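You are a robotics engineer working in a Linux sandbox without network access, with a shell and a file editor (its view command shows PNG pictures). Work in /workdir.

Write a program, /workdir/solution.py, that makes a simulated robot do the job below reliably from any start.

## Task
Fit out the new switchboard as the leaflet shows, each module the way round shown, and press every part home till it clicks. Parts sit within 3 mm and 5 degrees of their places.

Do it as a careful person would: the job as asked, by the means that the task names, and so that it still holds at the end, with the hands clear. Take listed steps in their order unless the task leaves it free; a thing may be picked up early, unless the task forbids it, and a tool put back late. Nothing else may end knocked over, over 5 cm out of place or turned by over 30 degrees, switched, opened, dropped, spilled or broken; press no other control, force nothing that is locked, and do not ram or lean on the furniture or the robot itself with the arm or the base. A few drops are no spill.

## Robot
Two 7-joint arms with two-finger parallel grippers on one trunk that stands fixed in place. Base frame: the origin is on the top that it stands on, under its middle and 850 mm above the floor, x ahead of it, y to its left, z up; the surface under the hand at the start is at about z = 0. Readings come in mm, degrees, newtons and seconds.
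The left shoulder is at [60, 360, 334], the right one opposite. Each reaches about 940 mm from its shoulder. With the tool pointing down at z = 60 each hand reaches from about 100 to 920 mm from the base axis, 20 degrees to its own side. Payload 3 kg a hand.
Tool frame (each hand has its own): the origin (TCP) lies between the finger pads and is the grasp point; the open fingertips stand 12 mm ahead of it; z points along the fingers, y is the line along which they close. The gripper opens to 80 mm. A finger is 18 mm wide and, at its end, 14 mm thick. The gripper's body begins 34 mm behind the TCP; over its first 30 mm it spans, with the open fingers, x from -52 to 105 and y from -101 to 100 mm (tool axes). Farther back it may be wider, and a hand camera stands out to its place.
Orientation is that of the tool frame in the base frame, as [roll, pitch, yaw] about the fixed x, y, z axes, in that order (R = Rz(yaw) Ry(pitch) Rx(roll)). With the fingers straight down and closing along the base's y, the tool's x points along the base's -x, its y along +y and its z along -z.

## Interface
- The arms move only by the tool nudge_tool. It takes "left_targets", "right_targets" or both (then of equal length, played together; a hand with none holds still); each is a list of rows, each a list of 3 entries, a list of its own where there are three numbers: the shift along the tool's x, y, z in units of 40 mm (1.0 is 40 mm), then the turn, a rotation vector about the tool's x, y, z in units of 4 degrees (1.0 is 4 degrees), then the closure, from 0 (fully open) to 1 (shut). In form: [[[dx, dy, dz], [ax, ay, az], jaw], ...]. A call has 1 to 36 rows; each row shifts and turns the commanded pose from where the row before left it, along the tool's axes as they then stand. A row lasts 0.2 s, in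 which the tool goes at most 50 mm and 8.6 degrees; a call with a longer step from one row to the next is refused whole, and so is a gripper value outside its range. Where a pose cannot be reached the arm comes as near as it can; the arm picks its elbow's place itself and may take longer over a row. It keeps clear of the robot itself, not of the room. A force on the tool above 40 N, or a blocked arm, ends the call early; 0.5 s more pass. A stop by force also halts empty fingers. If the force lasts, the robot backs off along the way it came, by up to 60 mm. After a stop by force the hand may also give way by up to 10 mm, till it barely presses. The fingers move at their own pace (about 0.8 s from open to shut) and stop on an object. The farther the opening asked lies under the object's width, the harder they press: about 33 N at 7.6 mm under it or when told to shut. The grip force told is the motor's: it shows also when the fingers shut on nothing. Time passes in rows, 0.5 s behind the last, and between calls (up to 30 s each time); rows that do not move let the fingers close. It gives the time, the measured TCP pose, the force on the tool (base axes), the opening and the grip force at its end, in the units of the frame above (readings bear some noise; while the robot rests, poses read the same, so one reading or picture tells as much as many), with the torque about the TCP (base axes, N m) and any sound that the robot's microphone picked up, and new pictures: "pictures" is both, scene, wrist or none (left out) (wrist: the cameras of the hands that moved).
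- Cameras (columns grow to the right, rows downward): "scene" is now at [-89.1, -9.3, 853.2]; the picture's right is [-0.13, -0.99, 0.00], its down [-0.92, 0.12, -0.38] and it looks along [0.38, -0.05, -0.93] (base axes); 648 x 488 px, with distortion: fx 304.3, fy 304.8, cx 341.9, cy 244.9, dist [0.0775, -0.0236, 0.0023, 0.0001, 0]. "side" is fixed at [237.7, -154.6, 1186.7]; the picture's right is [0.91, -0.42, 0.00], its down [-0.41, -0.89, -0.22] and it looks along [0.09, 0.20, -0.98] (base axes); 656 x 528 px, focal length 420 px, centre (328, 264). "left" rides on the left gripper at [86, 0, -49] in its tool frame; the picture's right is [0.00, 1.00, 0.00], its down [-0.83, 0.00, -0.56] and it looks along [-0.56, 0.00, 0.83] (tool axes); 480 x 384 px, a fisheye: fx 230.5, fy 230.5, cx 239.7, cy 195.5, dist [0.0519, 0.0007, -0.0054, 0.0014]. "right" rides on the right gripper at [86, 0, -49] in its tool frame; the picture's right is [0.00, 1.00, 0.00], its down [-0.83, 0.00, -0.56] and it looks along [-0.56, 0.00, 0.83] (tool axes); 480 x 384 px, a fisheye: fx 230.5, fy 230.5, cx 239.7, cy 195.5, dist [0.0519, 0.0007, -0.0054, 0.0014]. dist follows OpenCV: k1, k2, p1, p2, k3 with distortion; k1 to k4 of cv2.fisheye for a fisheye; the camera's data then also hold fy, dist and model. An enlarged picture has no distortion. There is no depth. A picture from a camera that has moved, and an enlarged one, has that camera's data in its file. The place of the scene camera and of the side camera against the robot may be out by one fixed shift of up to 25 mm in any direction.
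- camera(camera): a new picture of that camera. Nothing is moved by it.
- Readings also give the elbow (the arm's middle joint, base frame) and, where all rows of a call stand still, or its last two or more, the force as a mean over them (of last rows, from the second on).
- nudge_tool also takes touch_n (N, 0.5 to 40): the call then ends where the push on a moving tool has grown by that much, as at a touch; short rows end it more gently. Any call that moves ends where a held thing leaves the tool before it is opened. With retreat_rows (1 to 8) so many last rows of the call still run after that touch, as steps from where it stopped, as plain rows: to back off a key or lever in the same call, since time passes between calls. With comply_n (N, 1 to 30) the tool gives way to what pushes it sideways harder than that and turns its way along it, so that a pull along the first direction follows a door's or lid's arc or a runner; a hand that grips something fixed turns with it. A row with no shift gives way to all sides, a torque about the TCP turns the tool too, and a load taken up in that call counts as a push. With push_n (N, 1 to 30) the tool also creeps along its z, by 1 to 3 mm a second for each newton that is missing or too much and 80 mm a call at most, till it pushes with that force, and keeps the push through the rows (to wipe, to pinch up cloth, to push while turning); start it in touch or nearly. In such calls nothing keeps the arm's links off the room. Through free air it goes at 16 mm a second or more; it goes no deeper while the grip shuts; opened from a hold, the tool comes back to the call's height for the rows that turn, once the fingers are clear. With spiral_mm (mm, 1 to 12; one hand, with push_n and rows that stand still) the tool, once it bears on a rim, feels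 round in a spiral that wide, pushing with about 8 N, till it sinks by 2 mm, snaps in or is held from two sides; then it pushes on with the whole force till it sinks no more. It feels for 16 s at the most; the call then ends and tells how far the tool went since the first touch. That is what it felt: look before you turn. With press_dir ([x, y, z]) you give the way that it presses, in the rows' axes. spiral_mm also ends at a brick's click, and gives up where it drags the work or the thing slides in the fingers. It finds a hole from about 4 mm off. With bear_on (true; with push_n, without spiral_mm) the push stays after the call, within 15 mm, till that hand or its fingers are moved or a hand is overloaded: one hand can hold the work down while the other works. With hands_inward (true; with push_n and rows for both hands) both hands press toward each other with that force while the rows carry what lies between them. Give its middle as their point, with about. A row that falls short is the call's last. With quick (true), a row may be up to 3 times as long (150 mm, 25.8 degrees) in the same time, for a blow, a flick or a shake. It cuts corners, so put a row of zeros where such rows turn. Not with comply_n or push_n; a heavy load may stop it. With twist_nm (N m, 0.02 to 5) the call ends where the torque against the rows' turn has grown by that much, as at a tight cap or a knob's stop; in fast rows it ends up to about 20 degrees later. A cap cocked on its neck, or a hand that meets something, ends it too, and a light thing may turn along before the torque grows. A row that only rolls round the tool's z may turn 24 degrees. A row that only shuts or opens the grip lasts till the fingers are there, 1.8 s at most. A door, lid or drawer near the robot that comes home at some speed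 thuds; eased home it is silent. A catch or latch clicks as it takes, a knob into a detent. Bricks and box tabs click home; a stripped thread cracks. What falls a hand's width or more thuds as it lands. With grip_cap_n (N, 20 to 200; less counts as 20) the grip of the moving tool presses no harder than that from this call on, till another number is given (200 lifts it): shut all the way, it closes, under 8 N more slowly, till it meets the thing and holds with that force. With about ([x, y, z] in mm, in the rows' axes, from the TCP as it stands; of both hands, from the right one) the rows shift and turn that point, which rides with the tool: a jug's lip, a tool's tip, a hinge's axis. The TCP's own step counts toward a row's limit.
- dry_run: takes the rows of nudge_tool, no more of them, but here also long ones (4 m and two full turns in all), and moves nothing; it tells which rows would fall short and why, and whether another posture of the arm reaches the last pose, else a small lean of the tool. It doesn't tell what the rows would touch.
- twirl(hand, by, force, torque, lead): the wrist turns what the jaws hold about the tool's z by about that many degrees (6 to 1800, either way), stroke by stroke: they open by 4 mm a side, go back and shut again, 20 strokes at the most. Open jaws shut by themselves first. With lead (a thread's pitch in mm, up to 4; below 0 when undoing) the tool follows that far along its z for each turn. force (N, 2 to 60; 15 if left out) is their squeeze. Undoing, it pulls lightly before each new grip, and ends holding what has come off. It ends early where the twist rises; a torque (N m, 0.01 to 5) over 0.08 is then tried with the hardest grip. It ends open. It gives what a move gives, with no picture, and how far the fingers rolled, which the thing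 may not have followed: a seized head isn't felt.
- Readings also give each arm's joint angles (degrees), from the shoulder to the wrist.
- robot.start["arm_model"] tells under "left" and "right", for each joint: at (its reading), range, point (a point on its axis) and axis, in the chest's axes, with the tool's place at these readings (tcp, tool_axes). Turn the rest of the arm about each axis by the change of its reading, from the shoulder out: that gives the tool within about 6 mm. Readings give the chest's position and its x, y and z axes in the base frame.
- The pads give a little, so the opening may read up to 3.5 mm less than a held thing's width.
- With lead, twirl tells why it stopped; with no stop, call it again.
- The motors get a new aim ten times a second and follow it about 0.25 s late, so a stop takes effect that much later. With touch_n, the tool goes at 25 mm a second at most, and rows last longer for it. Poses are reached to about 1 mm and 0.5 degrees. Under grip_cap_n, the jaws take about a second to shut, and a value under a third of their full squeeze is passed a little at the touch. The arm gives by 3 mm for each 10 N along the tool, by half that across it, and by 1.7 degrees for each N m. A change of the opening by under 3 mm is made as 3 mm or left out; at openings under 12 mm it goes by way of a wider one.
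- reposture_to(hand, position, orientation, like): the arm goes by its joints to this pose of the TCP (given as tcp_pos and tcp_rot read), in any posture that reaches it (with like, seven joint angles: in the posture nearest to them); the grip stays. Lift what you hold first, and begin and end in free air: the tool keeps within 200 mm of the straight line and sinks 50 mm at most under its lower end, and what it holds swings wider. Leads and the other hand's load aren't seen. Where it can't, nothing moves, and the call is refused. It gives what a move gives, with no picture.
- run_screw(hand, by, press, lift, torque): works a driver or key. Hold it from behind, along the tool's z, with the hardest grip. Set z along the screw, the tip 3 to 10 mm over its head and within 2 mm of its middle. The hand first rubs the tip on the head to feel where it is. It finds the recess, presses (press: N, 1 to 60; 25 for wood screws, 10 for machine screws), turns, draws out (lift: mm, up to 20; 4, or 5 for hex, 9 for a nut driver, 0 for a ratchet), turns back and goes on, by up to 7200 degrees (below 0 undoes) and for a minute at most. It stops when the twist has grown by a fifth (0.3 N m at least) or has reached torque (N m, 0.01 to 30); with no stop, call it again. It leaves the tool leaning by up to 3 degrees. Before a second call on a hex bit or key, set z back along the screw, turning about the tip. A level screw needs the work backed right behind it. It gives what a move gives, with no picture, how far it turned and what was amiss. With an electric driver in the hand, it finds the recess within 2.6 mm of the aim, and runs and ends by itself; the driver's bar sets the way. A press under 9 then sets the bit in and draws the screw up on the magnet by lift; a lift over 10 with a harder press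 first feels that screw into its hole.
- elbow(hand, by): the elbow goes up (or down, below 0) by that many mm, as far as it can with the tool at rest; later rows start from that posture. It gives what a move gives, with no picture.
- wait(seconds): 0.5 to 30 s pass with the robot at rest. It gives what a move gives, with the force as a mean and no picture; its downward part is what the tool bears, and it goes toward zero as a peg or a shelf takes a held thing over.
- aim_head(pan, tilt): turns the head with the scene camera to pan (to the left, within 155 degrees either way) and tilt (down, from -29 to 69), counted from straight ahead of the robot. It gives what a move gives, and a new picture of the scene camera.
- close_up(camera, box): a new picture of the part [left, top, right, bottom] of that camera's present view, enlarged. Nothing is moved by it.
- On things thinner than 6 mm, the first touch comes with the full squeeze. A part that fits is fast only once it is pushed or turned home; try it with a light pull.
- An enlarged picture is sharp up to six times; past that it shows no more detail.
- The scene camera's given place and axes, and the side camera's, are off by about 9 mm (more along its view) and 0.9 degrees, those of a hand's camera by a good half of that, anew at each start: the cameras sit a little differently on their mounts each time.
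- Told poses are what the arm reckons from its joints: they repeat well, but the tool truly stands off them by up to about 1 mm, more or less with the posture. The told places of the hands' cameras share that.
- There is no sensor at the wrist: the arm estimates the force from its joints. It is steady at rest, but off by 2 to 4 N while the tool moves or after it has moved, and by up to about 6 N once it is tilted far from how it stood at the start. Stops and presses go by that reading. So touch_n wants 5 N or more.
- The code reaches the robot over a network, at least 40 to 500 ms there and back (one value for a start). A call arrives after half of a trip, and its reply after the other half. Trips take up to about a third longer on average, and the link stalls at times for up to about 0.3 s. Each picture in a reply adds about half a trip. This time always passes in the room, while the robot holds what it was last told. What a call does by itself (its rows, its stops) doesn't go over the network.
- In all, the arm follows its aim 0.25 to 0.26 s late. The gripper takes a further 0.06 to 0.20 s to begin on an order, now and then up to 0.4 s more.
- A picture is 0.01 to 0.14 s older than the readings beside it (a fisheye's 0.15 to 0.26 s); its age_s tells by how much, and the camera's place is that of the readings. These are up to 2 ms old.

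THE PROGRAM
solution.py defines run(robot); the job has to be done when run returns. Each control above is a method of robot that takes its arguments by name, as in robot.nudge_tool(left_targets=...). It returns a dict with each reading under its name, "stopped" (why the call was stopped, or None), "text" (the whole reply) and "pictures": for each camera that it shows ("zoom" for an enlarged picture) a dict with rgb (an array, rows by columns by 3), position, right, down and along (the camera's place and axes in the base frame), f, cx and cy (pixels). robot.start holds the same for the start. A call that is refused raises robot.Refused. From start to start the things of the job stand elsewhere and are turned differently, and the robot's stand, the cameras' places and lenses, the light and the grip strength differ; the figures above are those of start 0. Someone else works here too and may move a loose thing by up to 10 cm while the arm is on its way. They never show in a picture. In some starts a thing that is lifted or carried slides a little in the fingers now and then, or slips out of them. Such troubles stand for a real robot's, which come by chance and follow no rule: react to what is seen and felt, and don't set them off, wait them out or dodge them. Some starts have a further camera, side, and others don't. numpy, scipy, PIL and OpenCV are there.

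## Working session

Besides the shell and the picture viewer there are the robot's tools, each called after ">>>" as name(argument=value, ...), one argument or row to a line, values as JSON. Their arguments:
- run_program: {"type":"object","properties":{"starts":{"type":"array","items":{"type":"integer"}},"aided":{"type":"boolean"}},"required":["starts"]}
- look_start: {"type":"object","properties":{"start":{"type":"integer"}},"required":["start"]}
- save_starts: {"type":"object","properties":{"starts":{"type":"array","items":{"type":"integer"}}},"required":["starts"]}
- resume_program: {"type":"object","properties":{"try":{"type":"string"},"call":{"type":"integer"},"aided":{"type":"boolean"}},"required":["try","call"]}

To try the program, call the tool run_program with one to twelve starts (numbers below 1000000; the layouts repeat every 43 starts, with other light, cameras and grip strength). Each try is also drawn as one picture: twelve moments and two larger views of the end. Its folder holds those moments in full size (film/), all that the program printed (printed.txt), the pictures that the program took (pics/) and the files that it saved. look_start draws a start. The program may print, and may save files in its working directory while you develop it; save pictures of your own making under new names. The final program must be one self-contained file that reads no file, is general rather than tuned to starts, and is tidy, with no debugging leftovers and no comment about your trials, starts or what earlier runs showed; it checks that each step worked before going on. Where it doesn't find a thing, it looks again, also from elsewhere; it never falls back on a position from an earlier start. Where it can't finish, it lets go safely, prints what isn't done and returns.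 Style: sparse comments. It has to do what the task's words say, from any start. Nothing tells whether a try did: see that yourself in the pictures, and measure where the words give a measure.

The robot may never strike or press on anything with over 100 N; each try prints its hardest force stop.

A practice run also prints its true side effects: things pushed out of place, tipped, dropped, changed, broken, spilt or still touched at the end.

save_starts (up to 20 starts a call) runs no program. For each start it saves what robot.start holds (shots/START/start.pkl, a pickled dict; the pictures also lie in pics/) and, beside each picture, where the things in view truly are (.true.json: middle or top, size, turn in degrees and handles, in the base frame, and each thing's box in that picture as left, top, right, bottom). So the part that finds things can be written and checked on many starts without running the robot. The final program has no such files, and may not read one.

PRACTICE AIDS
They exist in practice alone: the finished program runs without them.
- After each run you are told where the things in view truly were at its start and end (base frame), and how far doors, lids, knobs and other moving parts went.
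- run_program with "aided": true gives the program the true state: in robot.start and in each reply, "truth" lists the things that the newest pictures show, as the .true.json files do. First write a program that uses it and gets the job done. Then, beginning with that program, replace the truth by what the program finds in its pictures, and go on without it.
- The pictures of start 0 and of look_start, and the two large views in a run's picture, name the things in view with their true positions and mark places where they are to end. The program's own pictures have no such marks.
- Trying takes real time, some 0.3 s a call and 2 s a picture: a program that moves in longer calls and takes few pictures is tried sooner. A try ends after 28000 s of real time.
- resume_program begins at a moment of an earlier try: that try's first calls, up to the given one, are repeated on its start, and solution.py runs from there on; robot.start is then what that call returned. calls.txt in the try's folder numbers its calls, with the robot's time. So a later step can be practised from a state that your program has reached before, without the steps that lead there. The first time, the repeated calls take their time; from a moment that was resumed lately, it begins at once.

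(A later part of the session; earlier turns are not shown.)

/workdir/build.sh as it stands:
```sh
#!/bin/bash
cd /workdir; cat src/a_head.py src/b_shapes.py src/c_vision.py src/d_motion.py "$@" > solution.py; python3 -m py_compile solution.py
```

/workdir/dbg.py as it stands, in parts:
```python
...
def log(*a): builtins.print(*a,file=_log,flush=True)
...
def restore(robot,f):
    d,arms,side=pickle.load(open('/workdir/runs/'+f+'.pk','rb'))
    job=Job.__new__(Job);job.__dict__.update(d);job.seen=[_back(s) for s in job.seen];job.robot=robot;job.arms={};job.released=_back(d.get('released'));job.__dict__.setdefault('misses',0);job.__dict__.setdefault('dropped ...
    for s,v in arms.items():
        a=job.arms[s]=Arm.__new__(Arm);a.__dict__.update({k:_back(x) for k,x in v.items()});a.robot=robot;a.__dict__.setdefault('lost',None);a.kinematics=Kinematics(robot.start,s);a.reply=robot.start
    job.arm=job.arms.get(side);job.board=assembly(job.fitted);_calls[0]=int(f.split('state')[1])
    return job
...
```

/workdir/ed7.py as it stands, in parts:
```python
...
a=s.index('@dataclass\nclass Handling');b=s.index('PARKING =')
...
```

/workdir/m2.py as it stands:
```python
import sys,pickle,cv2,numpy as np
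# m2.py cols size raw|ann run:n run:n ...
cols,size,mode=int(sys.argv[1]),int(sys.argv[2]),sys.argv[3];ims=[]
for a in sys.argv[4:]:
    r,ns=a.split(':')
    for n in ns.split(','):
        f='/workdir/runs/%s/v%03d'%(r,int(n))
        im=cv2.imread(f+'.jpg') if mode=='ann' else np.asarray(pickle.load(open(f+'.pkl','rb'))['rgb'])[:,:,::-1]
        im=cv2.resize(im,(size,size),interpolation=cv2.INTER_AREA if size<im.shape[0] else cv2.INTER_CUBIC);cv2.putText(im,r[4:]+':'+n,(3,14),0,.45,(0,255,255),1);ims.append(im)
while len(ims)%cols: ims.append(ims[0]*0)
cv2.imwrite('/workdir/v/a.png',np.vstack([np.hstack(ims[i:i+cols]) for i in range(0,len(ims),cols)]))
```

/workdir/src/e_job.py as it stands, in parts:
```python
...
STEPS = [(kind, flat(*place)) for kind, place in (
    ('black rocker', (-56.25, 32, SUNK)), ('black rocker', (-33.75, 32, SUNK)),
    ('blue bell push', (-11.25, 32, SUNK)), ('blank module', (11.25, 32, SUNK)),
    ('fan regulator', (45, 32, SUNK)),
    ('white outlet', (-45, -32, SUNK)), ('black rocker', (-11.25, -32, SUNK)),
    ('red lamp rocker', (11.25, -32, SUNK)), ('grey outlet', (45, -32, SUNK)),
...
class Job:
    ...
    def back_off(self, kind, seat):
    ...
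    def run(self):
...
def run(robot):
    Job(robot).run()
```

>>> run_program(
  starts=[122,134,135,136,137,138,139,140,141,142],
)

```text
start 122: the program ran to its end; ended at 1082 s after 665 calls; force stops 0; side effects: none; picture: runs/057_start122/film.png
truly, at the start (base frame, mm): switchboard case middle [248.0, -120.0, 18.0], turned -172.0 degrees; black rocker middle [239.0, 235.0, 23.0], turned -90.0 degrees; black rocker middle [239.0, 315.0, 23.0], turned -90.0 degrees; blue bell push middle [239.0, 115.0, 23.0], turned -90.0 degrees; blank module middle [239.0, 195.0, 21.0], turned -90.0 degrees; fan regulator middle [313.0, 215.0, 25.0], turned -90.0 degrees; white outlet module middle [313.0, 135.0, 21.0], turned -90.0 degrees; black rocker middle [239.0, 155.0, 23.0], turned -90.0 degrees; red lamp rocker middle [239.0, 275.0, 23.0], turned -90.0 degrees; grey outlet module middle [313.0, 295.0, 21.0], turned -90.0 degrees; black fan knob middle [379.0, 215.0, 12.0], turned -90.0 degrees; green safety cap middle [379.0, 295.0, 17.0], turned -90.0 degrees; cover plate middle [300.0, -435.0, 20.0], turned -99.0 degrees; orange safety cap middle [379.0, 135.0, 17.0], turned -90.0 degrees; sink light switch middle [638.0, 250.0, 268.0], turned to -7.0 degrees (shut -7.0, open 7.0); ceiling light switch middle [638.0, 274.0, 265.0], turned to 7.0 degrees (shut -7.0, open 7.0)
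truly, at the end (base frame, mm): switchboard case middle [250.0, -126.0, 18.0], turned -172.0 degrees; black rocker middle [287.0, -154.0, 31.0], turned -172.0 degrees; black rocker middle [256.0, -93.0, 31.0], turned -172.0 degrees; blue bell push middle [265.0, -157.0, 31.0], turned -172.0 degrees; blank module middle [243.0, -160.0, 29.0], turned -172.0 degrees; fan regulator middle [209.0, -164.0, 33.0], turned -172.0 degrees; white outlet module middle [290.0, -88.0, 29.0], turned -172.0 degrees; black rocker middle [310.0, -151.0, 31.0], turned -172.0 degrees; red lamp rocker middle [234.0, -96.0, 31.0], turned -172.0 degrees; grey outlet module middle [201.0, -100.0, 29.0], turned -172.0 degrees; black fan knob middle [209.0, -164.0, 53.0], turned -172.0 degrees; green safety cap middle [290.0, -88.0, 50.0], turned -172.0 degrees; cover plate middle [250.0, -126.0, 40.0], turned -172.0 degrees; orange safety cap middle [201.0, -100.0, 50.0], turned -172.0 degrees; ceiling light switch middle [638.0, 274.0, 265.0], turned to 7.0 degrees (shut -7.0, open 7.0); sink light switch middle [638.0, 250.0, 268.0], turned to -7.0 degrees (shut -7.0, open 7.0)
truly, parts that move: sink light switch turns from -7 (shut) to 7 (open) degrees: -7 at the start, -7 to -7 on the way, -7 at the end; ceiling light switch turns from -7 (shut) to 7 (open) degrees: 7 at the start, 7 to 7 on the way, 7 at the end; right socket switch turns from -7 (shut) to 7 (open) degrees: -7 at the start, -7 to -7 on the way, -7 at the end; left socket switch turns from -7 (shut) to 7 (open) degrees: -7 at the start, -7 to -7 on the way, -7 at the end
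Every part has clicked home.

start 134: the program ran to its end; ended at 1184 s after 729 calls; force stops 0; side effects: none; picture: runs/057_start134/film.png
truly, at the start (base frame, mm): switchboard case middle [262.0, -23.0, 18.0], turned 77.0 degrees; black rocker middle [230.0, 328.0, 23.0], turned -91.0 degrees; black rocker middle [232.0, 408.0, 23.0], turned -91.0 degrees; blue bell push middle [228.0, 208.0, 23.0], turned -91.0 degrees; blank module middle [230.0, 288.0, 21.0], turned -91.0 degrees; fan regulator middle [304.0, 306.0, 25.0], turned -91.0 degrees; white outlet module middle [302.0, 226.0, 21.0], turned -91.0 degrees; black rocker middle [229.0, 248.0, 23.0], turned -91.0 degrees; red lamp rocker middle [231.0, 368.0, 23.0], turned -91.0 degrees; grey outlet module middle [294.0, 398.0, 21.0], turned -96.0 degrees; black fan knob middle [370.0, 305.0, 12.0], turned -91.0 degrees; green safety cap middle [372.0, 385.0, 17.0], turned -91.0 degrees; cover plate middle [347.0, -392.0, 20.0], turned -92.0 degrees; orange safety cap middle [368.0, 225.0, 17.0], turned -91.0 degrees; ceiling light switch middle [638.0, 374.0, 265.0], turned to 7.0 degrees (shut -7.0, open 7.0); sink light switch middle [638.0, 350.0, 268.0], turned to -7.0 degrees (shut -7.0, open 7.0)
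truly, at the end (base frame, mm): switchboard case middle [263.0, -24.0, 18.0], turned 77.0 degrees; black rocker middle [292.0, -42.0, 31.0], turned 77.0 degrees; black rocker middle [219.0, -72.0, 31.0], turned 77.0 degrees; blue bell push middle [230.0, -28.0, 31.0], turned 77.0 degrees; blank module middle [235.0, -6.0, 29.0], turned 77.0 degrees; fan regulator middle [242.0, 27.0, 33.0], turned 77.0 degrees; white outlet module middle [284.0, -75.0, 29.0], turned 77.0 degrees; black rocker middle [225.0, -50.0, 32.0], turned 77.0 degrees; red lamp rocker middle [297.0, -20.0, 31.0], turned 78.0 degrees; grey outlet module middle [305.0, 13.0, 29.0], turned 77.0 degrees; black fan knob middle [242.0, 27.0, 53.0], turned 78.0 degrees; green safety cap middle [284.0, -75.0, 50.0], turned 78.0 degrees; cover plate middle [263.0, -24.0, 40.0], turned 77.0 degrees; orange safety cap middle [305.0, 13.0, 50.0], turned 78.0 degrees; kettle lid middle [444.0, -716.0, 185.0], turned to -0.0 degrees (shut 0.0, open 80.0); ceiling light switch middle [638.0, 374.0, 265.0], turned to 7.0 degrees (shut -7.0, open 7.0)
truly, parts that move: ceiling light switch turns from -7 (shut) to 7 (open) degrees: 7 at the start, 7 to 7 on the way, 7 at the end; sink light switch turns from -7 (shut) to 7 (open) degrees: -7 at the start, -7 to -7 on the way, -7 at the end; right socket switch turns from -7 (shut) to 7 (open) degrees: -7 at the start, -7 to -7 on the way, -7 at the end; left socket switch turns from -7 (shut) to 7 (open) degrees: -7 at the start, -7 to -7 on the way, -7 at the end; kettle lid turns from 0 (shut) to 80 (open) degrees: -0 at the start, -0 to -0 on the way, -0 at the end
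travel: the part slipped out of the fingers
install: the grey outlet has not come to its seat
Every part has clicked home.

start 135: the program ran to its end; ended at 1125 s after 669 calls; force stops 0; side effects: none; picture: runs/057_start135/film.png
truly, at the start (base frame, mm): switchboard case middle [230.0, -60.0, 18.0], turned 133.0 degrees; black rocker middle [239.0, 341.0, 23.0], turned -92.0 degrees; black rocker middle [243.0, 421.0, 23.0], turned -92.0 degrees; blue bell push middle [234.0, 221.0, 23.0], turned -92.0 degrees; blank module middle [238.0, 301.0, 21.0], turned -92.0 degrees; fan regulator middle [313.0, 318.0, 25.0], turned -92.0 degrees; white outlet module middle [309.0, 238.0, 21.0], turned -92.0 degrees; black rocker middle [236.0, 261.0, 23.0], turned -92.0 degrees; red lamp rocker middle [241.0, 381.0, 23.0], turned -92.0 degrees; grey outlet module middle [316.0, 398.0, 21.0], turned -92.0 degrees; black fan knob middle [379.0, 315.0, 12.0], turned -92.0 degrees; green safety cap middle [382.0, 395.0, 17.0], turned -92.0 degrees; cover plate middle [306.0, -393.0, 20.0], turned -87.0 degrees; orange safety cap middle [375.0, 235.0, 17.0], turned -92.0 degrees; sink light switch middle [638.0, 350.0, 268.0], turned to -7.0 degrees (shut -7.0, open 7.0); ceiling light switch middle [638.0, 374.0, 265.0], turned to 7.0 degrees (shut -7.0, open 7.0)
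truly, at the end (base frame, mm): switchboard case middle [230.0, -64.0, 18.0], turned 134.0 degrees; black rocker middle [260.0, -50.0, 31.0], turned 134.0 degrees; black rocker middle [230.0, -111.0, 31.0], turned 134.0 degrees; blue bell push middle [214.0, -94.0, 32.0], turned 134.0 degrees; blank module middle [198.0, -78.0, 29.0], turned 134.0 degrees; fan regulator middle [176.0, -53.0, 33.0], turned 134.0 degrees; white outlet module middle [284.0, -74.0, 29.0], turned 134.0 degrees; black rocker middle [245.0, -127.0, 31.0], turned 134.0 degrees; red lamp rocker middle [245.0, -34.0, 31.0], turned 134.0 degrees; grey outlet module middle [222.0, -9.0, 29.0], turned 134.0 degrees; black fan knob middle [176.0, -53.0, 53.0], turned 133.0 degrees; green safety cap middle [284.0, -74.0, 50.0], turned 134.0 degrees; cover plate middle [230.0, -64.0, 40.0], turned 134.0 degrees; orange safety cap middle [222.0, -9.0, 50.0], turned 134.0 degrees; kettle lid middle [435.0, -759.0, 185.0], turned to -0.0 degrees (shut 0.0, open 80.0); ceiling light switch middle [638.0, 374.0, 265.0], turned to 7.0 degrees (shut -7.0, open 7.0)
truly, parts that move: sink light switch turns from -7 (shut) to 7 (open) degrees: -7 at the start, -7 to -7 on the way, -7 at the end; ceiling light switch turns from -7 (shut) to 7 (open) degrees: 7 at the start, 7 to 7 on the way, 7 at the end; right socket switch turns from -7 (shut) to 7 (open) degrees: -7 at the start, -7 to -7 on the way, -7 at the end; left socket switch turns from -7 (shut) to 7 (open) degrees: -7 at the start, -7 to -7 on the way, -7 at the end; kettle lid turns from 0 (shut) to 80 (open) degrees: -0 at the start, -0 to -0 on the way, -0 at the end
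Every part has clicked home.

start 136: the program ran to its end; ended at 973 s after 649 calls; force stops 1, the hardest at 40 N; side effects: none; picture: runs/057_start136/film.png
truly, at the start (base frame, mm): switchboard case middle [226.0, -3.0, 18.0], turned 133.0 degrees; black rocker middle [239.0, 335.0, 23.0], turned -90.0 degrees; black rocker middle [239.0, 415.0, 23.0], turned -90.0 degrees; blue bell push middle [239.0, 215.0, 23.0], turned -90.0 degrees; blank module middle [239.0, 295.0, 21.0], turned -90.0 degrees; fan regulator middle [313.0, 315.0, 25.0], turned -90.0 degrees; white outlet module middle [313.0, 235.0, 21.0], turned -90.0 degrees; black rocker middle [239.0, 255.0, 23.0], turned -90.0 degrees; red lamp rocker middle [239.0, 375.0, 23.0], turned -90.0 degrees; grey outlet module middle [313.0, 395.0, 21.0], turned -90.0 degrees; black fan knob middle [379.0, 315.0, 12.0], turned -90.0 degrees; green safety cap middle [379.0, 395.0, 17.0], turned -90.0 degrees; cover plate middle [284.0, -330.0, 20.0], turned -93.0 degrees; orange safety cap middle [379.0, 235.0, 17.0], turned -90.0 degrees; ceiling light switch middle [638.0, 374.0, 265.0], turned to 7.0 degrees (shut -7.0, open 7.0); sink light switch middle [638.0, 350.0, 268.0], turned to -7.0 degrees (shut -7.0, open 7.0)
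truly, at the end (base frame, mm): switchboard case middle [225.0, -4.0, 18.0], turned 133.0 degrees; black rocker middle [256.0, 9.0, 31.0], turned 133.0 degrees; black rocker middle [224.0, -51.0, 31.0], turned 133.0 degrees; blue bell push middle [209.0, -34.0, 31.0], turned 133.0 degrees; blank module middle [194.0, -18.0, 29.0], turned 133.0 degrees; fan regulator middle [171.0, 7.0, 33.0], turned 133.0 degrees; white outlet module middle [279.0, -16.0, 29.0], turned 133.0 degrees; black rocker middle [240.0, -67.0, 31.0], turned 132.0 degrees; red lamp rocker middle [241.0, 25.0, 31.0], turned 133.0 degrees; grey outlet module middle [218.0, 51.0, 29.0], turned 132.0 degrees; black fan knob middle [171.0, 7.0, 53.0], turned 132.0 degrees; green safety cap middle [279.0, -16.0, 50.0], turned 133.0 degrees; cover plate middle [225.0, -4.0, 40.0], turned 133.0 degrees; orange safety cap middle [218.0, 51.0, 50.0], turned 132.0 degrees; ceiling light switch middle [638.0, 374.0, 265.0], turned to 7.0 degrees (shut -7.0, open 7.0); sink light switch middle [638.0, 350.0, 268.0], turned to -7.0 degrees (shut -7.0, open 7.0)
truly, parts that move: ceiling light switch turns from -7 (shut) to 7 (open) degrees: 7 at the start, 7 to 7 on the way, 7 at the end; sink light switch turns from -7 (shut) to 7 (open) degrees: -7 at the start, -7 to -7 on the way, -7 at the end; right socket switch turns from -7 (shut) to 7 (open) degrees: -7 at the start, -7 to -7 on the way, -7 at the end; left socket switch turns from -7 (shut) to 7 (open) degrees: -7 at the start, -7 to -7 on the way, -7 at the end; kettle lid turns from 0 (shut) to 80 (open) degrees: -0 at the start, -0 to -0 on the way, -0 at the end
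Every part has clicked home.

start 137: the program ran to its end; ended at 1157 s after 679 calls; force stops 0; side effects: none; picture: runs/057_start137/film.png
truly, at the start (base frame, mm): switchboard case middle [221.0, -140.0, 18.0], turned 10.0 degrees; black rocker middle [239.0, 335.0, 23.0], turned -90.0 degrees; black rocker middle [239.0, 415.0, 23.0], turned -90.0 degrees; blue bell push middle [239.0, 215.0, 23.0], turned -90.0 degrees; blank module middle [239.0, 295.0, 21.0], turned -90.0 degrees; fan regulator middle [313.0, 315.0, 25.0], turned -90.0 degrees; white outlet module middle [313.0, 235.0, 21.0], turned -90.0 degrees; black rocker middle [239.0, 255.0, 23.0], turned -90.0 degrees; red lamp rocker middle [239.0, 375.0, 23.0], turned -90.0 degrees; grey outlet module middle [313.0, 395.0, 21.0], turned -90.0 degrees; black fan knob middle [379.0, 315.0, 12.0], turned -90.0 degrees; green safety cap middle [379.0, 395.0, 17.0], turned -90.0 degrees; cover plate middle [314.0, -394.0, 20.0], turned -90.0 degrees; orange safety cap middle [379.0, 235.0, 17.0], turned -90.0 degrees; sink light switch middle [638.0, 350.0, 268.0], turned to -7.0 degrees (shut -7.0, open 7.0); ceiling light switch middle [638.0, 374.0, 265.0], turned to 7.0 degrees (shut -7.0, open 7.0)
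truly, at the end (base frame, mm): switchboard case middle [221.0, -140.0, 18.0], turned 9.0 degrees; black rocker middle [215.0, -173.0, 31.0], turned 9.0 degrees; black rocker middle [183.0, -113.0, 31.0], turned 9.0 degrees; blue bell push middle [205.0, -110.0, 31.0], turned 10.0 degrees; blank module middle [227.0, -106.0, 29.0], turned 9.0 degrees; fan regulator middle [260.0, -101.0, 33.0], turned 9.0 degrees; white outlet module middle [182.0, -179.0, 29.0], turned 9.0 degrees; black rocker middle [160.0, -117.0, 31.0], turned 9.0 degrees; red lamp rocker middle [237.0, -170.0, 31.0], turned 9.0 degrees; grey outlet module middle [271.0, -164.0, 29.0], turned 9.0 degrees; black fan knob middle [260.0, -101.0, 53.0], turned 10.0 degrees; green safety cap middle [182.0, -179.0, 50.0], turned 9.0 degrees; cover plate middle [221.0, -140.0, 40.0], turned 10.0 degrees; orange safety cap middle [271.0, -164.0, 50.0], turned 9.0 degrees; ceiling light switch middle [638.0, 374.0, 265.0], turned to 7.0 degrees (shut -7.0, open 7.0); kettle lid middle [464.0, -762.0, 185.0], turned to -0.0 degrees (shut 0.0, open 80.0)
truly, parts that move: sink light switch turns from -7 (shut) to 7 (open) degrees: -7 at the start, -7 to -7 on the way, -7 at the end; ceiling light switch turns from -7 (shut) to 7 (open) degrees: 7 at the start, 7 to 7 on the way, 7 at the end; right socket switch turns from -7 (shut) to 7 (open) degrees: -7 at the start, -7 to -7 on the way, -7 at the end; left socket switch turns from -7 (shut) to 7 (open) degrees: -7 at the start, -7 to -7 on the way, -7 at the end; kettle lid turns from 0 (shut) to 80 (open) degrees: -0 at the start, -0 to -0 on the way, -0 at the end
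Every part has clicked home.

start 138: the program ran to its end; ended at 1132 s after 689 calls; force stops 0; side effects: none; picture: runs/057_start138/film.png
truly, at the start (base frame, mm): switchboard case middle [291.0, -50.0, 18.0], turned 111.0 degrees; black rocker middle [241.0, 337.0, 23.0], turned -94.0 degrees; black rocker middle [247.0, 416.0, 23.0], turned -94.0 degrees; blue bell push middle [233.0, 217.0, 23.0], turned -94.0 degrees; blank module middle [238.0, 297.0, 21.0], turned -94.0 degrees; fan regulator middle [314.0, 311.0, 25.0], turned -94.0 degrees; white outlet module middle [308.0, 231.0, 21.0], turned -94.0 degrees; black rocker middle [236.0, 257.0, 23.0], turned -94.0 degrees; red lamp rocker middle [244.0, 377.0, 23.0], turned -94.0 degrees; grey outlet module middle [311.0, 387.0, 21.0], turned -112.0 degrees; black fan knob middle [380.0, 306.0, 12.0], turned -94.0 degrees; green safety cap middle [386.0, 386.0, 17.0], turned -94.0 degrees; cover plate middle [292.0, -358.0, 20.0], turned -90.0 degrees; orange safety cap middle [374.0, 227.0, 17.0], turned -94.0 degrees; ceiling light switch middle [638.0, 374.0, 265.0], turned to 7.0 degrees (shut -7.0, open 7.0); sink light switch middle [638.0, 350.0, 268.0], turned to -7.0 degrees (shut -7.0, open 7.0)
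truly, at the end (base frame, mm): switchboard case middle [292.0, -52.0, 18.0], turned 111.0 degrees; black rocker middle [326.0, -51.0, 31.0], turned 111.0 degrees; black rocker middle [282.0, -116.0, 32.0], turned 111.0 degrees; blue bell push middle [266.0, -74.0, 31.0], turned 111.0 degrees; blank module middle [258.0, -53.0, 29.0], turned 111.0 degrees; fan regulator middle [246.0, -21.0, 33.0], turned 111.0 degrees; white outlet module middle [338.0, -82.0, 29.0], turned 111.0 degrees; black rocker middle [274.0, -95.0, 31.0], turned 111.0 degrees; red lamp rocker middle [318.0, -30.0, 31.0], turned 111.0 degrees; grey outlet module middle [306.0, 2.0, 29.0], turned 111.0 degrees; black fan knob middle [246.0, -21.0, 53.0], turned 112.0 degrees; green safety cap middle [338.0, -82.0, 50.0], turned 111.0 degrees; cover plate middle [292.0, -52.0, 40.0], turned 110.0 degrees; orange safety cap middle [306.0, 2.0, 50.0], turned 111.0 degrees; ceiling light switch middle [638.0, 374.0, 265.0], turned to 7.0 degrees (shut -7.0, open 7.0); sink light switch middle [638.0, 350.0, 268.0], turned to -7.0 degrees (shut -7.0, open 7.0)
truly, parts that move: ceiling light switch turns from -7 (shut) to 7 (open) degrees: 7 at the start, 7 to 7 on the way, 7 at the end; sink light switch turns from -7 (shut) to 7 (open) degrees: -7 at the start, -7 to -7 on the way, -7 at the end; right socket switch turns from -7 (shut) to 7 (open) degrees: -7 at the start, -7 to -7 on the way, -7 at the end
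Every part has clicked home.

start 139: the program ran to its end; ended at 937 s after 649 calls; force stops 1, the hardest at 48 N; side effects: none; picture: runs/057_start139/film.png
truly, at the start (base frame, mm): switchboard case middle [253.0, 13.0, 18.0], turned 146.0 degrees; black rocker middle [233.0, 347.0, 23.0], turned -91.0 degrees; black rocker middle [234.0, 427.0, 23.0], turned -91.0 degrees; blue bell push middle [232.0, 227.0, 23.0], turned -91.0 degrees; blank module middle [233.0, 307.0, 21.0], turned -91.0 degrees; fan regulator middle [307.0, 327.0, 25.0], turned -91.0 degrees; white outlet module middle [306.0, 247.0, 21.0], turned -91.0 degrees; black rocker middle [232.0, 267.0, 23.0], turned -91.0 degrees; red lamp rocker middle [233.0, 387.0, 23.0], turned -91.0 degrees; grey outlet module middle [308.0, 407.0, 21.0], turned -91.0 degrees; black fan knob middle [373.0, 326.0, 12.0], turned -91.0 degrees; green safety cap middle [374.0, 406.0, 17.0], turned -91.0 degrees; cover plate middle [283.0, -383.0, 20.0], turned -82.0 degrees; orange safety cap middle [372.0, 246.0, 17.0], turned -91.0 degrees; ceiling light switch middle [638.0, 374.0, 265.0], turned to 7.0 degrees (shut -7.0, open 7.0); sink light switch middle [638.0, 350.0, 268.0], turned to -7.0 degrees (shut -7.0, open 7.0)
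truly, at the end (base frame, mm): switchboard case middle [252.0, 11.0, 18.0], turned 145.0 degrees; black rocker middle [279.0, 30.0, 31.0], turned 145.0 degrees; black rocker middle [280.0, -48.0, 31.0], turned 145.0 degrees; blue bell push middle [243.0, -22.0, 31.0], turned 145.0 degrees; blank module middle [224.0, -10.0, 29.0], turned 145.0 degrees; fan regulator middle [197.0, 10.0, 33.0], turned 145.0 degrees; white outlet module middle [307.0, 11.0, 29.0], turned 145.0 degrees; black rocker middle [261.0, -35.0, 31.0], turned 145.0 degrees; red lamp rocker middle [261.0, 43.0, 31.0], turned 145.0 degrees; grey outlet module middle [233.0, 63.0, 29.0], turned 145.0 degrees; black fan knob middle [197.0, 10.0, 53.0], turned 145.0 degrees; green safety cap middle [307.0, 11.0, 50.0], turned 145.0 degrees; cover plate middle [252.0, 11.0, 40.0], turned 145.0 degrees; orange safety cap middle [233.0, 63.0, 50.0], turned 145.0 degrees; kettle lid middle [421.0, -710.0, 185.0], turned to -0.0 degrees (shut 0.0, open 80.0); ceiling light switch middle [638.0, 374.0, 265.0], turned to 7.0 degrees (shut -7.0, open 7.0)
truly, parts that move: ceiling light switch turns from -7 (shut) to 7 (open) degrees: 7 at the start, 7 to 7 on the way, 7 at the end; sink light switch turns from -7 (shut) to 7 (open) degrees: -7 at the start, -7 to -7 on the way, -7 at the end; right socket switch turns from -7 (shut) to 7 (open) degrees: -7 at the start, -7 to -7 on the way, -7 at the end; left socket switch turns from -7 (shut) to 7 (open) degrees: -7 at the start, -7 to -7 on the way, -7 at the end; kettle lid turns from 0 (shut) to 80 (open) degrees: -0 at the start, -0 to -0 on the way, -0 at the end; kettle switch turns from 0 (shut) to 12 (open) degrees: -0 at the start, -0 to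 -0 on the way, -0 at the end
install: the case is not where it was
Every part has clicked home.

start 140: the program ran to its end; ended at 1168 s after 653 calls; force stops 0; side effects: none; picture: runs/057_start140/film.png
truly, at the start (base frame, mm): switchboard case middle [213.0, -80.0, 18.0], turned -27.0 degrees; black rocker middle [236.0, 330.0, 23.0], turned -93.0 degrees; black rocker middle [240.0, 410.0, 23.0], turned -93.0 degrees; blue bell push middle [229.0, 210.0, 23.0], turned -93.0 degrees; blank module middle [233.0, 290.0, 21.0], turned -93.0 degrees; fan regulator middle [302.0, 318.0, 25.0], turned 90.0 degrees; white outlet module middle [304.0, 226.0, 21.0], turned -93.0 degrees; black rocker middle [231.0, 250.0, 23.0], turned -93.0 degrees; red lamp rocker middle [238.0, 370.0, 23.0], turned -93.0 degrees; grey outlet module middle [313.0, 386.0, 21.0], turned -93.0 degrees; black fan knob middle [374.0, 302.0, 12.0], turned -93.0 degrees; green safety cap middle [379.0, 382.0, 17.0], turned -93.0 degrees; cover plate middle [250.0, -392.0, 20.0], turned -90.0 degrees; orange safety cap middle [370.0, 222.0, 17.0], turned -93.0 degrees; ceiling light switch middle [638.0, 374.0, 265.0], turned to 7.0 degrees (shut -7.0, open 7.0); sink light switch middle [638.0, 350.0, 268.0], turned to -7.0 degrees (shut -7.0, open 7.0)
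truly, at the end (base frame, mm): switchboard case middle [214.0, -79.0, 18.0], turned -27.0 degrees; black rocker middle [190.0, -103.0, 31.0], turned -28.0 degrees; black rocker middle [179.0, -25.0, 32.0], turned -27.0 degrees; blue bell push middle [219.0, -46.0, 31.0], turned -27.0 degrees; blank module middle [239.0, -56.0, 29.0], turned -27.0 degrees; fan regulator middle [269.0, -72.0, 33.0], turned -27.0 degrees; white outlet module middle [160.0, -87.0, 29.0], turned -28.0 degrees; black rocker middle [199.0, -35.0, 31.0], turned -27.0 degrees; red lamp rocker middle [210.0, -113.0, 31.0], turned -27.0 degrees; grey outlet module middle [240.0, -128.0, 29.0], turned -28.0 degrees; black fan knob middle [269.0, -72.0, 53.0], turned -26.0 degrees; green safety cap middle [160.0, -87.0, 50.0], turned -27.0 degrees; cover plate middle [214.0, -79.0, 40.0], turned -27.0 degrees; orange safety cap middle [240.0, -128.0, 50.0], turned -27.0 degrees; kettle lid middle [462.0, -740.0, 185.0], turned to -0.0 degrees (shut 0.0, open 80.0); ceiling light switch middle [638.0, 374.0, 265.0], turned to 7.0 degrees (shut -7.0, open 7.0)
truly, parts that move: ceiling light switch turns from -7 (shut) to 7 (open) degrees: 7 at the start, 7 to 7 on the way, 7 at the end; sink light switch turns from -7 (shut) to 7 (open) degrees: -7 at the start, -7 to -7 on the way, -7 at the end; right socket switch turns from -7 (shut) to 7 (open) degrees: -7 at the start, -7 to -7 on the way, -7 at the end; left socket switch turns from -7 (shut) to 7 (open) degrees: -7 at the start, -7 to -7 on the way, -7 at the end; kettle lid turns from 0 (shut) to 80 (open) degrees: -0 at the start, -0 to -0 on the way, -0 at the end
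Every part has clicked home.

start 141: the program ran to its end; ended at 1106 s after 685 calls; force stops 0; side effects: none; picture: runs/057_start141/film.png
truly, at the start (base frame, mm): switchboard case middle [244.0, -89.0, 18.0], turned 69.0 degrees; black rocker middle [237.0, 347.0, 23.0], turned -93.0 degrees; black rocker middle [241.0, 427.0, 23.0], turned -93.0 degrees; blue bell push middle [230.0, 227.0, 23.0], turned -93.0 degrees; blank module middle [234.0, 307.0, 21.0], turned -93.0 degrees; fan regulator middle [309.0, 323.0, 25.0], turned -93.0 degrees; white outlet module middle [305.0, 255.0, 21.0], turned 133.0 degrees; black rocker middle [232.0, 267.0, 23.0], turned -93.0 degrees; red lamp rocker middle [239.0, 387.0, 23.0], turned -93.0 degrees; grey outlet module middle [314.0, 403.0, 21.0], turned -93.0 degrees; black fan knob middle [375.0, 320.0, 12.0], turned -93.0 degrees; green safety cap middle [379.0, 400.0, 17.0], turned -93.0 degrees; cover plate middle [299.0, -396.0, 20.0], turned -88.0 degrees; orange safety cap middle [371.0, 240.0, 17.0], turned -93.0 degrees; sink light switch middle [638.0, 350.0, 268.0], turned to -7.0 degrees (shut -7.0, open 7.0); right socket switch middle [638.0, 294.0, 211.0], turned to -7.0 degrees (shut -7.0, open 7.0)
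truly, at the end (base frame, mm): switchboard case middle [243.0, -91.0, 18.0], turned 69.0 degrees; black rocker middle [201.0, -110.0, 31.0], turned 69.0 degrees; black rocker middle [193.0, -131.0, 31.0], turned 68.0 degrees; blue bell push middle [209.0, -89.0, 31.0], turned 69.0 degrees; blank module middle [217.0, -68.0, 29.0], turned 69.0 degrees; fan regulator middle [230.0, -37.0, 33.0], turned 69.0 degrees; white outlet module middle [257.0, -144.0, 29.0], turned 69.0 degrees; black rocker middle [269.0, -113.0, 31.0], turned 69.0 degrees; red lamp rocker middle [277.0, -92.0, 31.0], turned 69.0 degrees; grey outlet module middle [289.0, -60.0, 29.0], turned 69.0 degrees; black fan knob middle [230.0, -37.0, 53.0], turned 68.0 degrees; green safety cap middle [257.0, -144.0, 50.0], turned 69.0 degrees; cover plate middle [243.0, -91.0, 40.0], turned 69.0 degrees; orange safety cap middle [289.0, -60.0, 50.0], turned 69.0 degrees; kettle lid middle [415.0, -723.0, 185.0], turned to -0.0 degrees (shut 0.0, open 80.0); ceiling light switch middle [638.0, 374.0, 265.0], turned to 7.0 degrees (shut -7.0, open 7.0)
truly, parts that move: sink light switch turns from -7 (shut) to 7 (open) degrees: -7 at the start, -7 to -7 on the way, -7 at the end; right socket switch turns from -7 (shut) to 7 (open) degrees: -7 at the start, -7 to -7 on the way, -7 at the end; kettle lid turns from 0 (shut) to 80 (open) degrees: -0 at the start, -0 to -0 on the way, -0 at the end; ceiling light switch turns from -7 (shut) to 7 (open) degrees: 7 at the start, 7 to 7 on the way, 7 at the end
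Every part has clicked home.

start 142: the program ran to its end; ended at 1051 s after 692 calls; force stops 0; side effects: none; picture: runs/057_start142/film.png
truly, at the start (base frame, mm): switchboard case middle [266.0, -26.0, 18.0], turned -136.0 degrees; black rocker middle [229.0, 334.0, 23.0], turned -86.0 degrees; black rocker middle [224.0, 413.0, 23.0], turned -86.0 degrees; blue bell push middle [236.0, 214.0, 23.0], turned -86.0 degrees; blank module middle [232.0, 294.0, 21.0], turned -86.0 degrees; fan regulator middle [312.0, 326.0, 25.0], turned -163.0 degrees; white outlet module middle [309.0, 238.0, 21.0], turned -86.0 degrees; black rocker middle [234.0, 254.0, 23.0], turned -86.0 degrees; red lamp rocker middle [227.0, 373.0, 23.0], turned -86.0 degrees; grey outlet module middle [299.0, 398.0, 21.0], turned -86.0 degrees; black fan knob middle [370.0, 322.0, 12.0], turned -86.0 degrees; green safety cap middle [365.0, 402.0, 17.0], turned -86.0 degrees; cover plate middle [343.0, -394.0, 20.0], turned -87.0 degrees; orange safety cap middle [375.0, 242.0, 17.0], turned -86.0 degrees; sink light switch middle [638.0, 350.0, 268.0], turned to -7.0 degrees (shut -7.0, open 7.0); ceiling light switch middle [638.0, 374.0, 265.0], turned to 7.0 degrees (shut -7.0, open 7.0)
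truly, at the end (base frame, mm): switchboard case middle [268.0, -29.0, 18.0], turned -136.0 degrees; black rocker middle [254.0, 1.0, 31.0], turned -136.0 degrees; black rocker middle [331.0, -14.0, 31.0], turned -136.0 degrees; blue bell push middle [298.0, -45.0, 31.0], turned -136.0 degrees; blank module middle [282.0, -60.0, 29.0], turned -137.0 degrees; fan regulator middle [258.0, -84.0, 33.0], turned -136.0 degrees; white outlet module middle [278.0, 25.0, 29.0], turned -136.0 degrees; black rocker middle [314.0, -29.0, 31.0], turned -137.0 degrees; red lamp rocker middle [238.0, -14.0, 31.0], turned -136.0 degrees; grey outlet module middle [213.0, -37.0, 29.0], turned -136.0 degrees; black fan knob middle [258.0, -84.0, 53.0], turned -135.0 degrees; green safety cap middle [278.0, 25.0, 50.0], turned -136.0 degrees; cover plate middle [268.0, -29.0, 40.0], turned -136.0 degrees; orange safety cap middle [213.0, -37.0, 50.0], turned -136.0 degrees; ceiling light switch middle [638.0, 374.0, 265.0], turned to 7.0 degrees (shut -7.0, open 7.0); kettle lid middle [462.0, -767.0, 185.0], turned to -0.0 degrees (shut 0.0, open 80.0)
truly, parts that move: sink light switch turns from -7 (shut) to 7 (open) degrees: -7 at the start, -7 to -7 on the way, -7 at the end; ceiling light switch turns from -7 (shut) to 7 (open) degrees: 7 at the start, 7 to 7 on the way, 7 at the end; right socket switch turns from -7 (shut) to 7 (open) degrees: -7 at the start, -7 to -7 on the way, -7 at the end; left socket switch turns from -7 (shut) to 7 (open) degrees: -7 at the start, -7 to -7 on the way, -7 at the end; kettle lid turns from 0 (shut) to 80 (open) degrees: -0 at the start, -0 to -0 on the way, -0 at the end
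install: the case is not where it was
Every part has clicked home.
```

```bash
cd /workdir && grep -n -B6 -A3 -i "left the tool\|held thing" runs/056_start134/calls.txt | cut -c1-160; grep -c None, runs/056_start134/adopt.txt; sed -n 320,338p runs/056_start134/calls.txt | cut -c1-160; ls runs/056_start134 | grep state | tr '\n' ' '
```

```text
1
320 477.4 s nudge_tool
321 479.2 s nudge_tool
322 480.7 s reposture_to
323 481.8 s reposture_to
324 483.2 s reposture_to
325 484.8 s reposture_to
326 486.4 s reposture_to
327 488.0 s reposture_to
328 490.1 s reposture_to
329 491.8 s reposture_to
330 492.8 s reposture_to
331 492.9 s close_up
332 493.9 s nudge_tool
333 494.7 s nudge_tool
334 496.1 s nudge_tool
335 498.5 s reposture_to
336 500.4 s reposture_to
337 502.4 s reposture_to
338 503.7 s reposture_to
state0.pk state105.pk state111.pk state127.pk state149.pk state155.pk state171.pk state199.pk state205.pk state221.pk state243.pk state251.pk state263.pk state286.pk state292.pk state305.pk state331.pk state59.pk state65.pk state82.pk 
```

```bash
cd /workdir && cat > p41.py <<'E'
del STEPS[7:]
def _run(robot):
    job=restore(robot,'056_start134/state331');a=job.arm;a.held,a.lost=None,a.held;a.aim=a.tool
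    job.back_off(*STEPS[6]);log('released',job.released is not None)
    if CLEARIT: job.released=None
    job.run()
CLEARIT=False
E
./build.sh src/e_job.py dbg.py p41.py
```

```text
(no output)
```

>>> resume_program(
  try="056_start134",
  call=332,
)

```text
start 134: the program ran to its end; ended at 594 s after 97 calls; force stops 1, the hardest at 40 N; side effects: none; picture: runs/058_start134/film.png
truly, at the start (base frame, mm): switchboard case middle [262.0, -23.0, 18.0], turned 77.0 degrees; black rocker middle [230.0, 328.0, 23.0], turned -91.0 degrees; black rocker middle [232.0, 408.0, 23.0], turned -91.0 degrees; blue bell push middle [228.0, 208.0, 23.0], turned -91.0 degrees; blank module middle [230.0, 288.0, 21.0], turned -91.0 degrees; fan regulator middle [304.0, 306.0, 25.0], turned -91.0 degrees; white outlet module middle [302.0, 226.0, 21.0], turned -91.0 degrees; black rocker middle [229.0, 248.0, 23.0], turned -91.0 degrees; red lamp rocker middle [231.0, 368.0, 23.0], turned -91.0 degrees; grey outlet module middle [294.0, 398.0, 21.0], turned -96.0 degrees; black fan knob middle [370.0, 305.0, 12.0], turned -91.0 degrees; green safety cap middle [372.0, 385.0, 17.0], turned -91.0 degrees; cover plate middle [347.0, -392.0, 20.0], turned -92.0 degrees; orange safety cap middle [368.0, 225.0, 17.0], turned -91.0 degrees; ceiling light switch middle [638.0, 374.0, 265.0], turned to 7.0 degrees (shut -7.0, open 7.0); sink light switch middle [638.0, 350.0, 268.0], turned to -7.0 degrees (shut -7.0, open 7.0)
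truly, at the end (base frame, mm): switchboard case middle [262.0, -24.0, 18.0], turned 77.0 degrees; black rocker middle [292.0, -42.0, 43.0], turned 77.0 degrees; black rocker middle [218.0, -71.0, 31.0], turned 78.0 degrees; blue bell push middle [228.0, -27.0, 31.0], turned 77.0 degrees; blank module middle [233.0, -5.0, 29.0], turned 77.0 degrees; fan regulator middle [241.0, 27.0, 33.0], turned 77.0 degrees; white outlet module middle [283.0, -75.0, 29.0], turned 77.0 degrees; black rocker middle [223.0, -49.0, 32.0], turned 78.0 degrees; red lamp rocker middle [231.0, 368.0, 23.0], turned -91.0 degrees; grey outlet module middle [294.0, 398.0, 21.0], turned -96.0 degrees; black fan knob middle [370.0, 305.0, 12.0], turned -91.0 degrees; green safety cap middle [372.0, 385.0, 17.0], turned -91.0 degrees; cover plate middle [347.0, -392.0, 20.0], turned -92.0 degrees; orange safety cap middle [368.0, 225.0, 17.0], turned -91.0 degrees; kettle lid middle [444.0, -716.0, 185.0], turned to -0.0 degrees (shut 0.0, open 80.0); ceiling light switch middle [638.0, 374.0, 265.0], turned to 7.0 degrees (shut -7.0, open 7.0)
truly, parts that move: ceiling light switch turns from -7 (shut) to 7 (open) degrees: 7 at the start, 7 to 7 on the way, 7 at the end; sink light switch turns from -7 (shut) to 7 (open) degrees: -7 at the start, -7 to -7 on the way, -7 at the end; right socket switch turns from -7 (shut) to 7 (open) degrees: -7 at the start, -7 to -7 on the way, -7 at the end; left socket switch turns from -7 (shut) to 7 (open) degrees: -7 at the start, -7 to -7 on the way, -7 at the end; kettle lid turns from 0 (shut) to 80 (open) degrees: -0 at the start, -0 to -0 on the way, -0 at the end
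install: the black rocker has not clicked home
install: the black rocker has not clicked home
install: the black rocker has not clicked home
install: the black rocker has not clicked home
install: the black rocker has not clicked home
install: the black rocker has not clicked home
install: the black rocker has not clicked home
install: the black rocker has not clicked home
install: the black rocker has not clicked home
Not fitted: black rocker
```

```bash
cd /workdir && cut -c1-200 runs/058*/log.txt; sed -i 's/CLEARIT=False/CLEARIT=True/' p41.py; ./build.sh src/e_job.py dbg.py p41.py
```

```text
released True
===== black rocker t 495.9 call 333
  -- placed t 495.9 call 333
[v001] inspect [-0.13  2.8  17.41  0.95  0.73  1.01] 0.43
case [-0.28 -0.   -0.08] 0.81
  lower end [ 0.98 -0.72 19.7 ] [0.4 2.3 1.4] 0.0 ft hand): the force on the tool changed by as much as was asked; the c
  press 17.7/-0 CLICK
PRINT install: the black rocker has not clicked home
  -- placed t 506.1 call 343
[v002] inspect [ 0.83  3.2  16.14 -0.14 -0.19  0.58] 0.42
case [-0.12  0.08 -0.02] 0.82
  lower end [-0.21 -0.11 20.2 ] [0.1 3.  2. ] 0.0 ft hand): the force on the tool changed by as much as was asked; the c
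  press 18.2/-1 CLICK
PRINT install: the black rocker has not clicked home
  -- placed t 516.0 call 353
[v003] inspect [ 0.85 -0.28 12.95  1.41 -0.39  0.46] 0.42
case [ 0.11 -0.14  0.06] 0.81
  lower end [-0.49  0.27 20.4 ] [-0.5  2.5  2.5] 0.0 ft hand): the force on the tool changed by as much as was asked; the c
  press 18.4/0 CLICK
PRINT install: the black rocker has not clicked home
  -- placed t 525.9 call 363
[v004] inspect [ 0.08  3.14 16.14 -0.27  0.36  0.51] 0.44
case [-0.1  -0.03 -0.03] 0.81
  lower end [ 0.11 -0.1  20.1 ] [-1.   0.9  0.9] 0.0 ft hand): the force on the tool changed by as much as was asked; the c
  press 18.1/1 CLICK
PRINT install: the black rocker has not clicked home
  -- placed t 535.6 call 373
[v005] inspect [ 0.13  3.07 15.89 -0.32  0.43  0.59] 0.44
case [-0.04  0.14  0.03] 0.81
   ! FORCE 378 stopped in row 4 (left hand): the force on the tool passed its limit at 40 N (the readings are from after the stop); the commanded pose is now the measured one
  lower end [ 0.45  0.48 20.  ] [-0.2  0.5  2. ] 2.0 ft hand): the force on the tool passed its limit at 40 N (the readings
  press 18.0/0 CLICK
PRINT install: the black rocker has not clicked home
  -- placed t 544.9 call 383
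[v006] inspect [ 0.09  0.23 12.68  0.55  0.04  0.14] 0.65
case [-0.01 -0.1  -0.05] 0.82
  lower end [-0.34 -0.86 15.5 ] [-0.7  2.   2.1] 0.0 ft hand): the force on the tool changed by as much as was asked; the c
  press 13.5/1 CLICK
PRINT install: the black rocker has not clicked home
  -- placed t 555.1 call 393
[v007] inspect [ 0.02  0.29 12.    0.22 -0.18  0.03] 0.64
case [-0.04  0.17  0.03] 0.82
  lower end [-0.07  0.02 15.4 ] [-0.5  1.1  1.6] 0.0 ft hand): the force on the tool changed by as much as was asked; the c
  press 13.4/0 CLICK
PRINT install: the black rocker has not clicked home
  -- placed t 565.6 call 403
[v008] inspect [-0.1   0.09 11.74  0.17  0.11  0.19] 0.65
case [ 0.11 -0.09  0.01] 0.81
  lower end [-0.28 -0.27 14.9 ] [0.6 1.5 2.6] 0.0 ft hand): the force on the tool changed by as much as was asked; the c
  press 12.9/1 CLICK
PRINT install: the black rocker has not clicked home
  -- placed t 575.9 call 413
[v009] inspect [-0.08  0.32 11.76 -0.08 -0.23 -0.02] 0.65
case [-0.09  0.01 -0.08] 0.82
  lower end [ 0.47  0.37 14.7 ] [-0.3  0.8  2.4] 0.0 ft hand): the force on the tool changed by as much as was asked; the c
  press 12.7/0 CLICK
PRINT install: the black rocker has not clicked home
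PRINT Not fitted: black rocker
END calls 428
```

>>> resume_program(
  try="056_start134",
  call=332,
)

```text
start 134: the program ran to its end; ended at 1921 s after 204 calls; force stops 0; side effects: none; picture: runs/059_start134/film.png
truly, at the start (base frame, mm): switchboard case middle [262.0, -23.0, 18.0], turned 77.0 degrees; black rocker middle [230.0, 328.0, 23.0], turned -91.0 degrees; black rocker middle [232.0, 408.0, 23.0], turned -91.0 degrees; blue bell push middle [228.0, 208.0, 23.0], turned -91.0 degrees; blank module middle [230.0, 288.0, 21.0], turned -91.0 degrees; fan regulator middle [304.0, 306.0, 25.0], turned -91.0 degrees; white outlet module middle [302.0, 226.0, 21.0], turned -91.0 degrees; black rocker middle [229.0, 248.0, 23.0], turned -91.0 degrees; red lamp rocker middle [231.0, 368.0, 23.0], turned -91.0 degrees; grey outlet module middle [294.0, 398.0, 21.0], turned -96.0 degrees; black fan knob middle [370.0, 305.0, 12.0], turned -91.0 degrees; green safety cap middle [372.0, 385.0, 17.0], turned -91.0 degrees; cover plate middle [347.0, -392.0, 20.0], turned -92.0 degrees; orange safety cap middle [368.0, 225.0, 17.0], turned -91.0 degrees; ceiling light switch middle [638.0, 374.0, 265.0], turned to 7.0 degrees (shut -7.0, open 7.0); sink light switch middle [638.0, 350.0, 268.0], turned to -7.0 degrees (shut -7.0, open 7.0)
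truly, at the end (base frame, mm): switchboard case middle [262.0, -24.0, 18.0], turned 77.0 degrees; black rocker middle [294.0, -42.0, 46.0], turned 77.0 degrees; black rocker middle [218.0, -71.0, 31.0], turned 78.0 degrees; blue bell push middle [228.0, -27.0, 31.0], turned 77.0 degrees; blank module middle [233.0, -5.0, 29.0], turned 77.0 degrees; fan regulator middle [241.0, 27.0, 33.0], turned 77.0 degrees; white outlet module middle [283.0, -75.0, 29.0], turned 77.0 degrees; black rocker middle [223.0, -49.0, 32.0], turned 78.0 degrees; red lamp rocker middle [231.0, 368.0, 23.0], turned -91.0 degrees; grey outlet module middle [294.0, 398.0, 21.0], turned -96.0 degrees; black fan knob middle [370.0, 305.0, 12.0], turned -91.0 degrees; green safety cap middle [372.0, 385.0, 17.0], turned -91.0 degrees; cover plate middle [347.0, -392.0, 20.0], turned -92.0 degrees; orange safety cap middle [368.0, 225.0, 17.0], turned -91.0 degrees; kettle lid middle [444.0, -716.0, 185.0], turned to -0.0 degrees (shut 0.0, open 80.0); ceiling light switch middle [638.0, 374.0, 265.0], turned to 7.0 degrees (shut -7.0, open 7.0)
truly, parts that move: ceiling light switch turns from -7 (shut) to 7 (open) degrees: 7 at the start, 7 to 7 on the way, 7 at the end; sink light switch turns from -7 (shut) to 7 (open) degrees: -7 at the start, -7 to -7 on the way, -7 at the end; kettle lid turns from 0 (shut) to 80 (open) degrees: -0 at the start, -0 to -0 on the way, -0 at the end; right socket switch turns from -7 (shut) to 7 (open) degrees: -7 at the start, -7 to -7 on the way, -7 at the end
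install: no black rocker is to be seen within reach
install: no black rocker is to be seen within reach
install: no black rocker is to be seen within reach
install: no black rocker is to be seen within reach
install: no black rocker is to be seen within reach
install: no black rocker is to be seen within reach
install: no black rocker is to be seen within reach
install: no black rocker is to be seen within reach
install: no black rocker is to be seen within reach
Not fitted: black rocker
```

```bash
cd /workdir && cut -c1-200 runs/059*/log.txt
```

```text
released True
===== black rocker t 495.9 call 333
[v001] [v002] [v003] [v004] [v005] [v006] [v007] [v008] [v009] [v010] close fallen black rocker (7) [472.04 -93.93   5.  ] 1.6 sup 0.53 ev 21 cost inf hold 0
close fallen black rocker (0) [475.47 -71.51   1.07] -178.2 sup 0.59 ev 15 cost 95984 hold 0
[v011] close fallen black rocker (7) [508.45 -91.33   5.49] 176.1 sup 0.73 ev 27 cost inf hold 0
close fallen black rocker (9) [456.98 -93.06   2.48] -88.0 sup 0.51 ev 11 cost 30276 hold -90
[v012] close fallen black rocker (2) [290.19 -49.55  36.95] -98.7 sup 0.56 ev 14 cost 192 hold 0
[v013]   second look 0.2 -18
[v014] close fallen black rocker (0) [476.15 -89.44   0.58] -178.4 sup 0.67 ev 17 cost 32311 hold 0
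[v015] close fallen black rocker (2) [508.25 -89.33   4.86] -4.6 sup 0.59 ev 23 cost inf hold 0
close fallen black rocker (9) [ 472.25 -100.8     3.14] 91.8 sup 0.58 ev 16 cost 143900 hold 90
[v016] close fallen black rocker (0) [ 464.3  -113.39    0.78] 2.2 sup 0.85 ev 17 cost 149621 hold -180
[v017] close fallen black rocker (2) [487.64 -80.05   0.54] -4.3 sup 0.56 ev 17 cost inf hold 0
close fallen black rocker (4) [ 462.23 -109.5     4.88] -178.1 sup 0.50 ev 14 cost 92001 hold 0
[v018]   second look 0.38 6
[v019] [v020] [v021] [v022] [v023] [v024] [v025] [v026] [v027] [v028] [v029] [v030] [v031] [v032] [v033] [v034] [v035] [v036] [v037] [v038] [v039] [v040] [v041] [v042] [v043] [v044] [v045] [v046] [v04
[v056]   second look 0.21 -17
[v057] [v058] [v059] [v060] [v061] [v062] [v063] [v064] [v065] [v066] [v067] [v068] [v069] [v070] [v071] [v072] [v073] [v074] [v075] [v076] [v077] [v078] [v079] [v080] [v081] [v082] [v083] [v084] [v08
[v096] [v097] close fallen black rocker (9) [ 468.03 -104.95    7.94] -90.4 sup 0.51 ev 14 cost 152088 hold -88
[v098] close fallen black rocker (2) [ 469.38 -107.34    6.51] 2.0 sup 0.63 ev 23 cost inf hold 0
[v099] [v100] [v101] [v102] [v103] [v104] [v105] [v106] [v107] [v108] [v109] [v110] [v111] [v112] [v113] [v114] [v115] [v116] [v117] close black rocker [460.98  44.64  -0.  ] -4.4 sup 0.42 ev 4 cost 1
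[v118] [v119] [v120] [v121] [v122] [v123] [v124] [v125] [v126] PRINT install: no black rocker is to be seen within reach
PRINT install: no black rocker is to be seen within reach
PRINT install: no black rocker is to be seen within reach
PRINT install: no black rocker is to be seen within reach
PRINT install: no black rocker is to be seen within reach
PRINT install: no black rocker is to be seen within reach
PRINT install: no black rocker is to be seen within reach
PRINT install: no black rocker is to be seen within reach
PRINT Not fitted: black rocker
END calls 535
```

```bash
cd /workdir && python3 m2.py 4 380 ann 059_start134:6,12,13 058_start134:1
```

```text
(no output)
```

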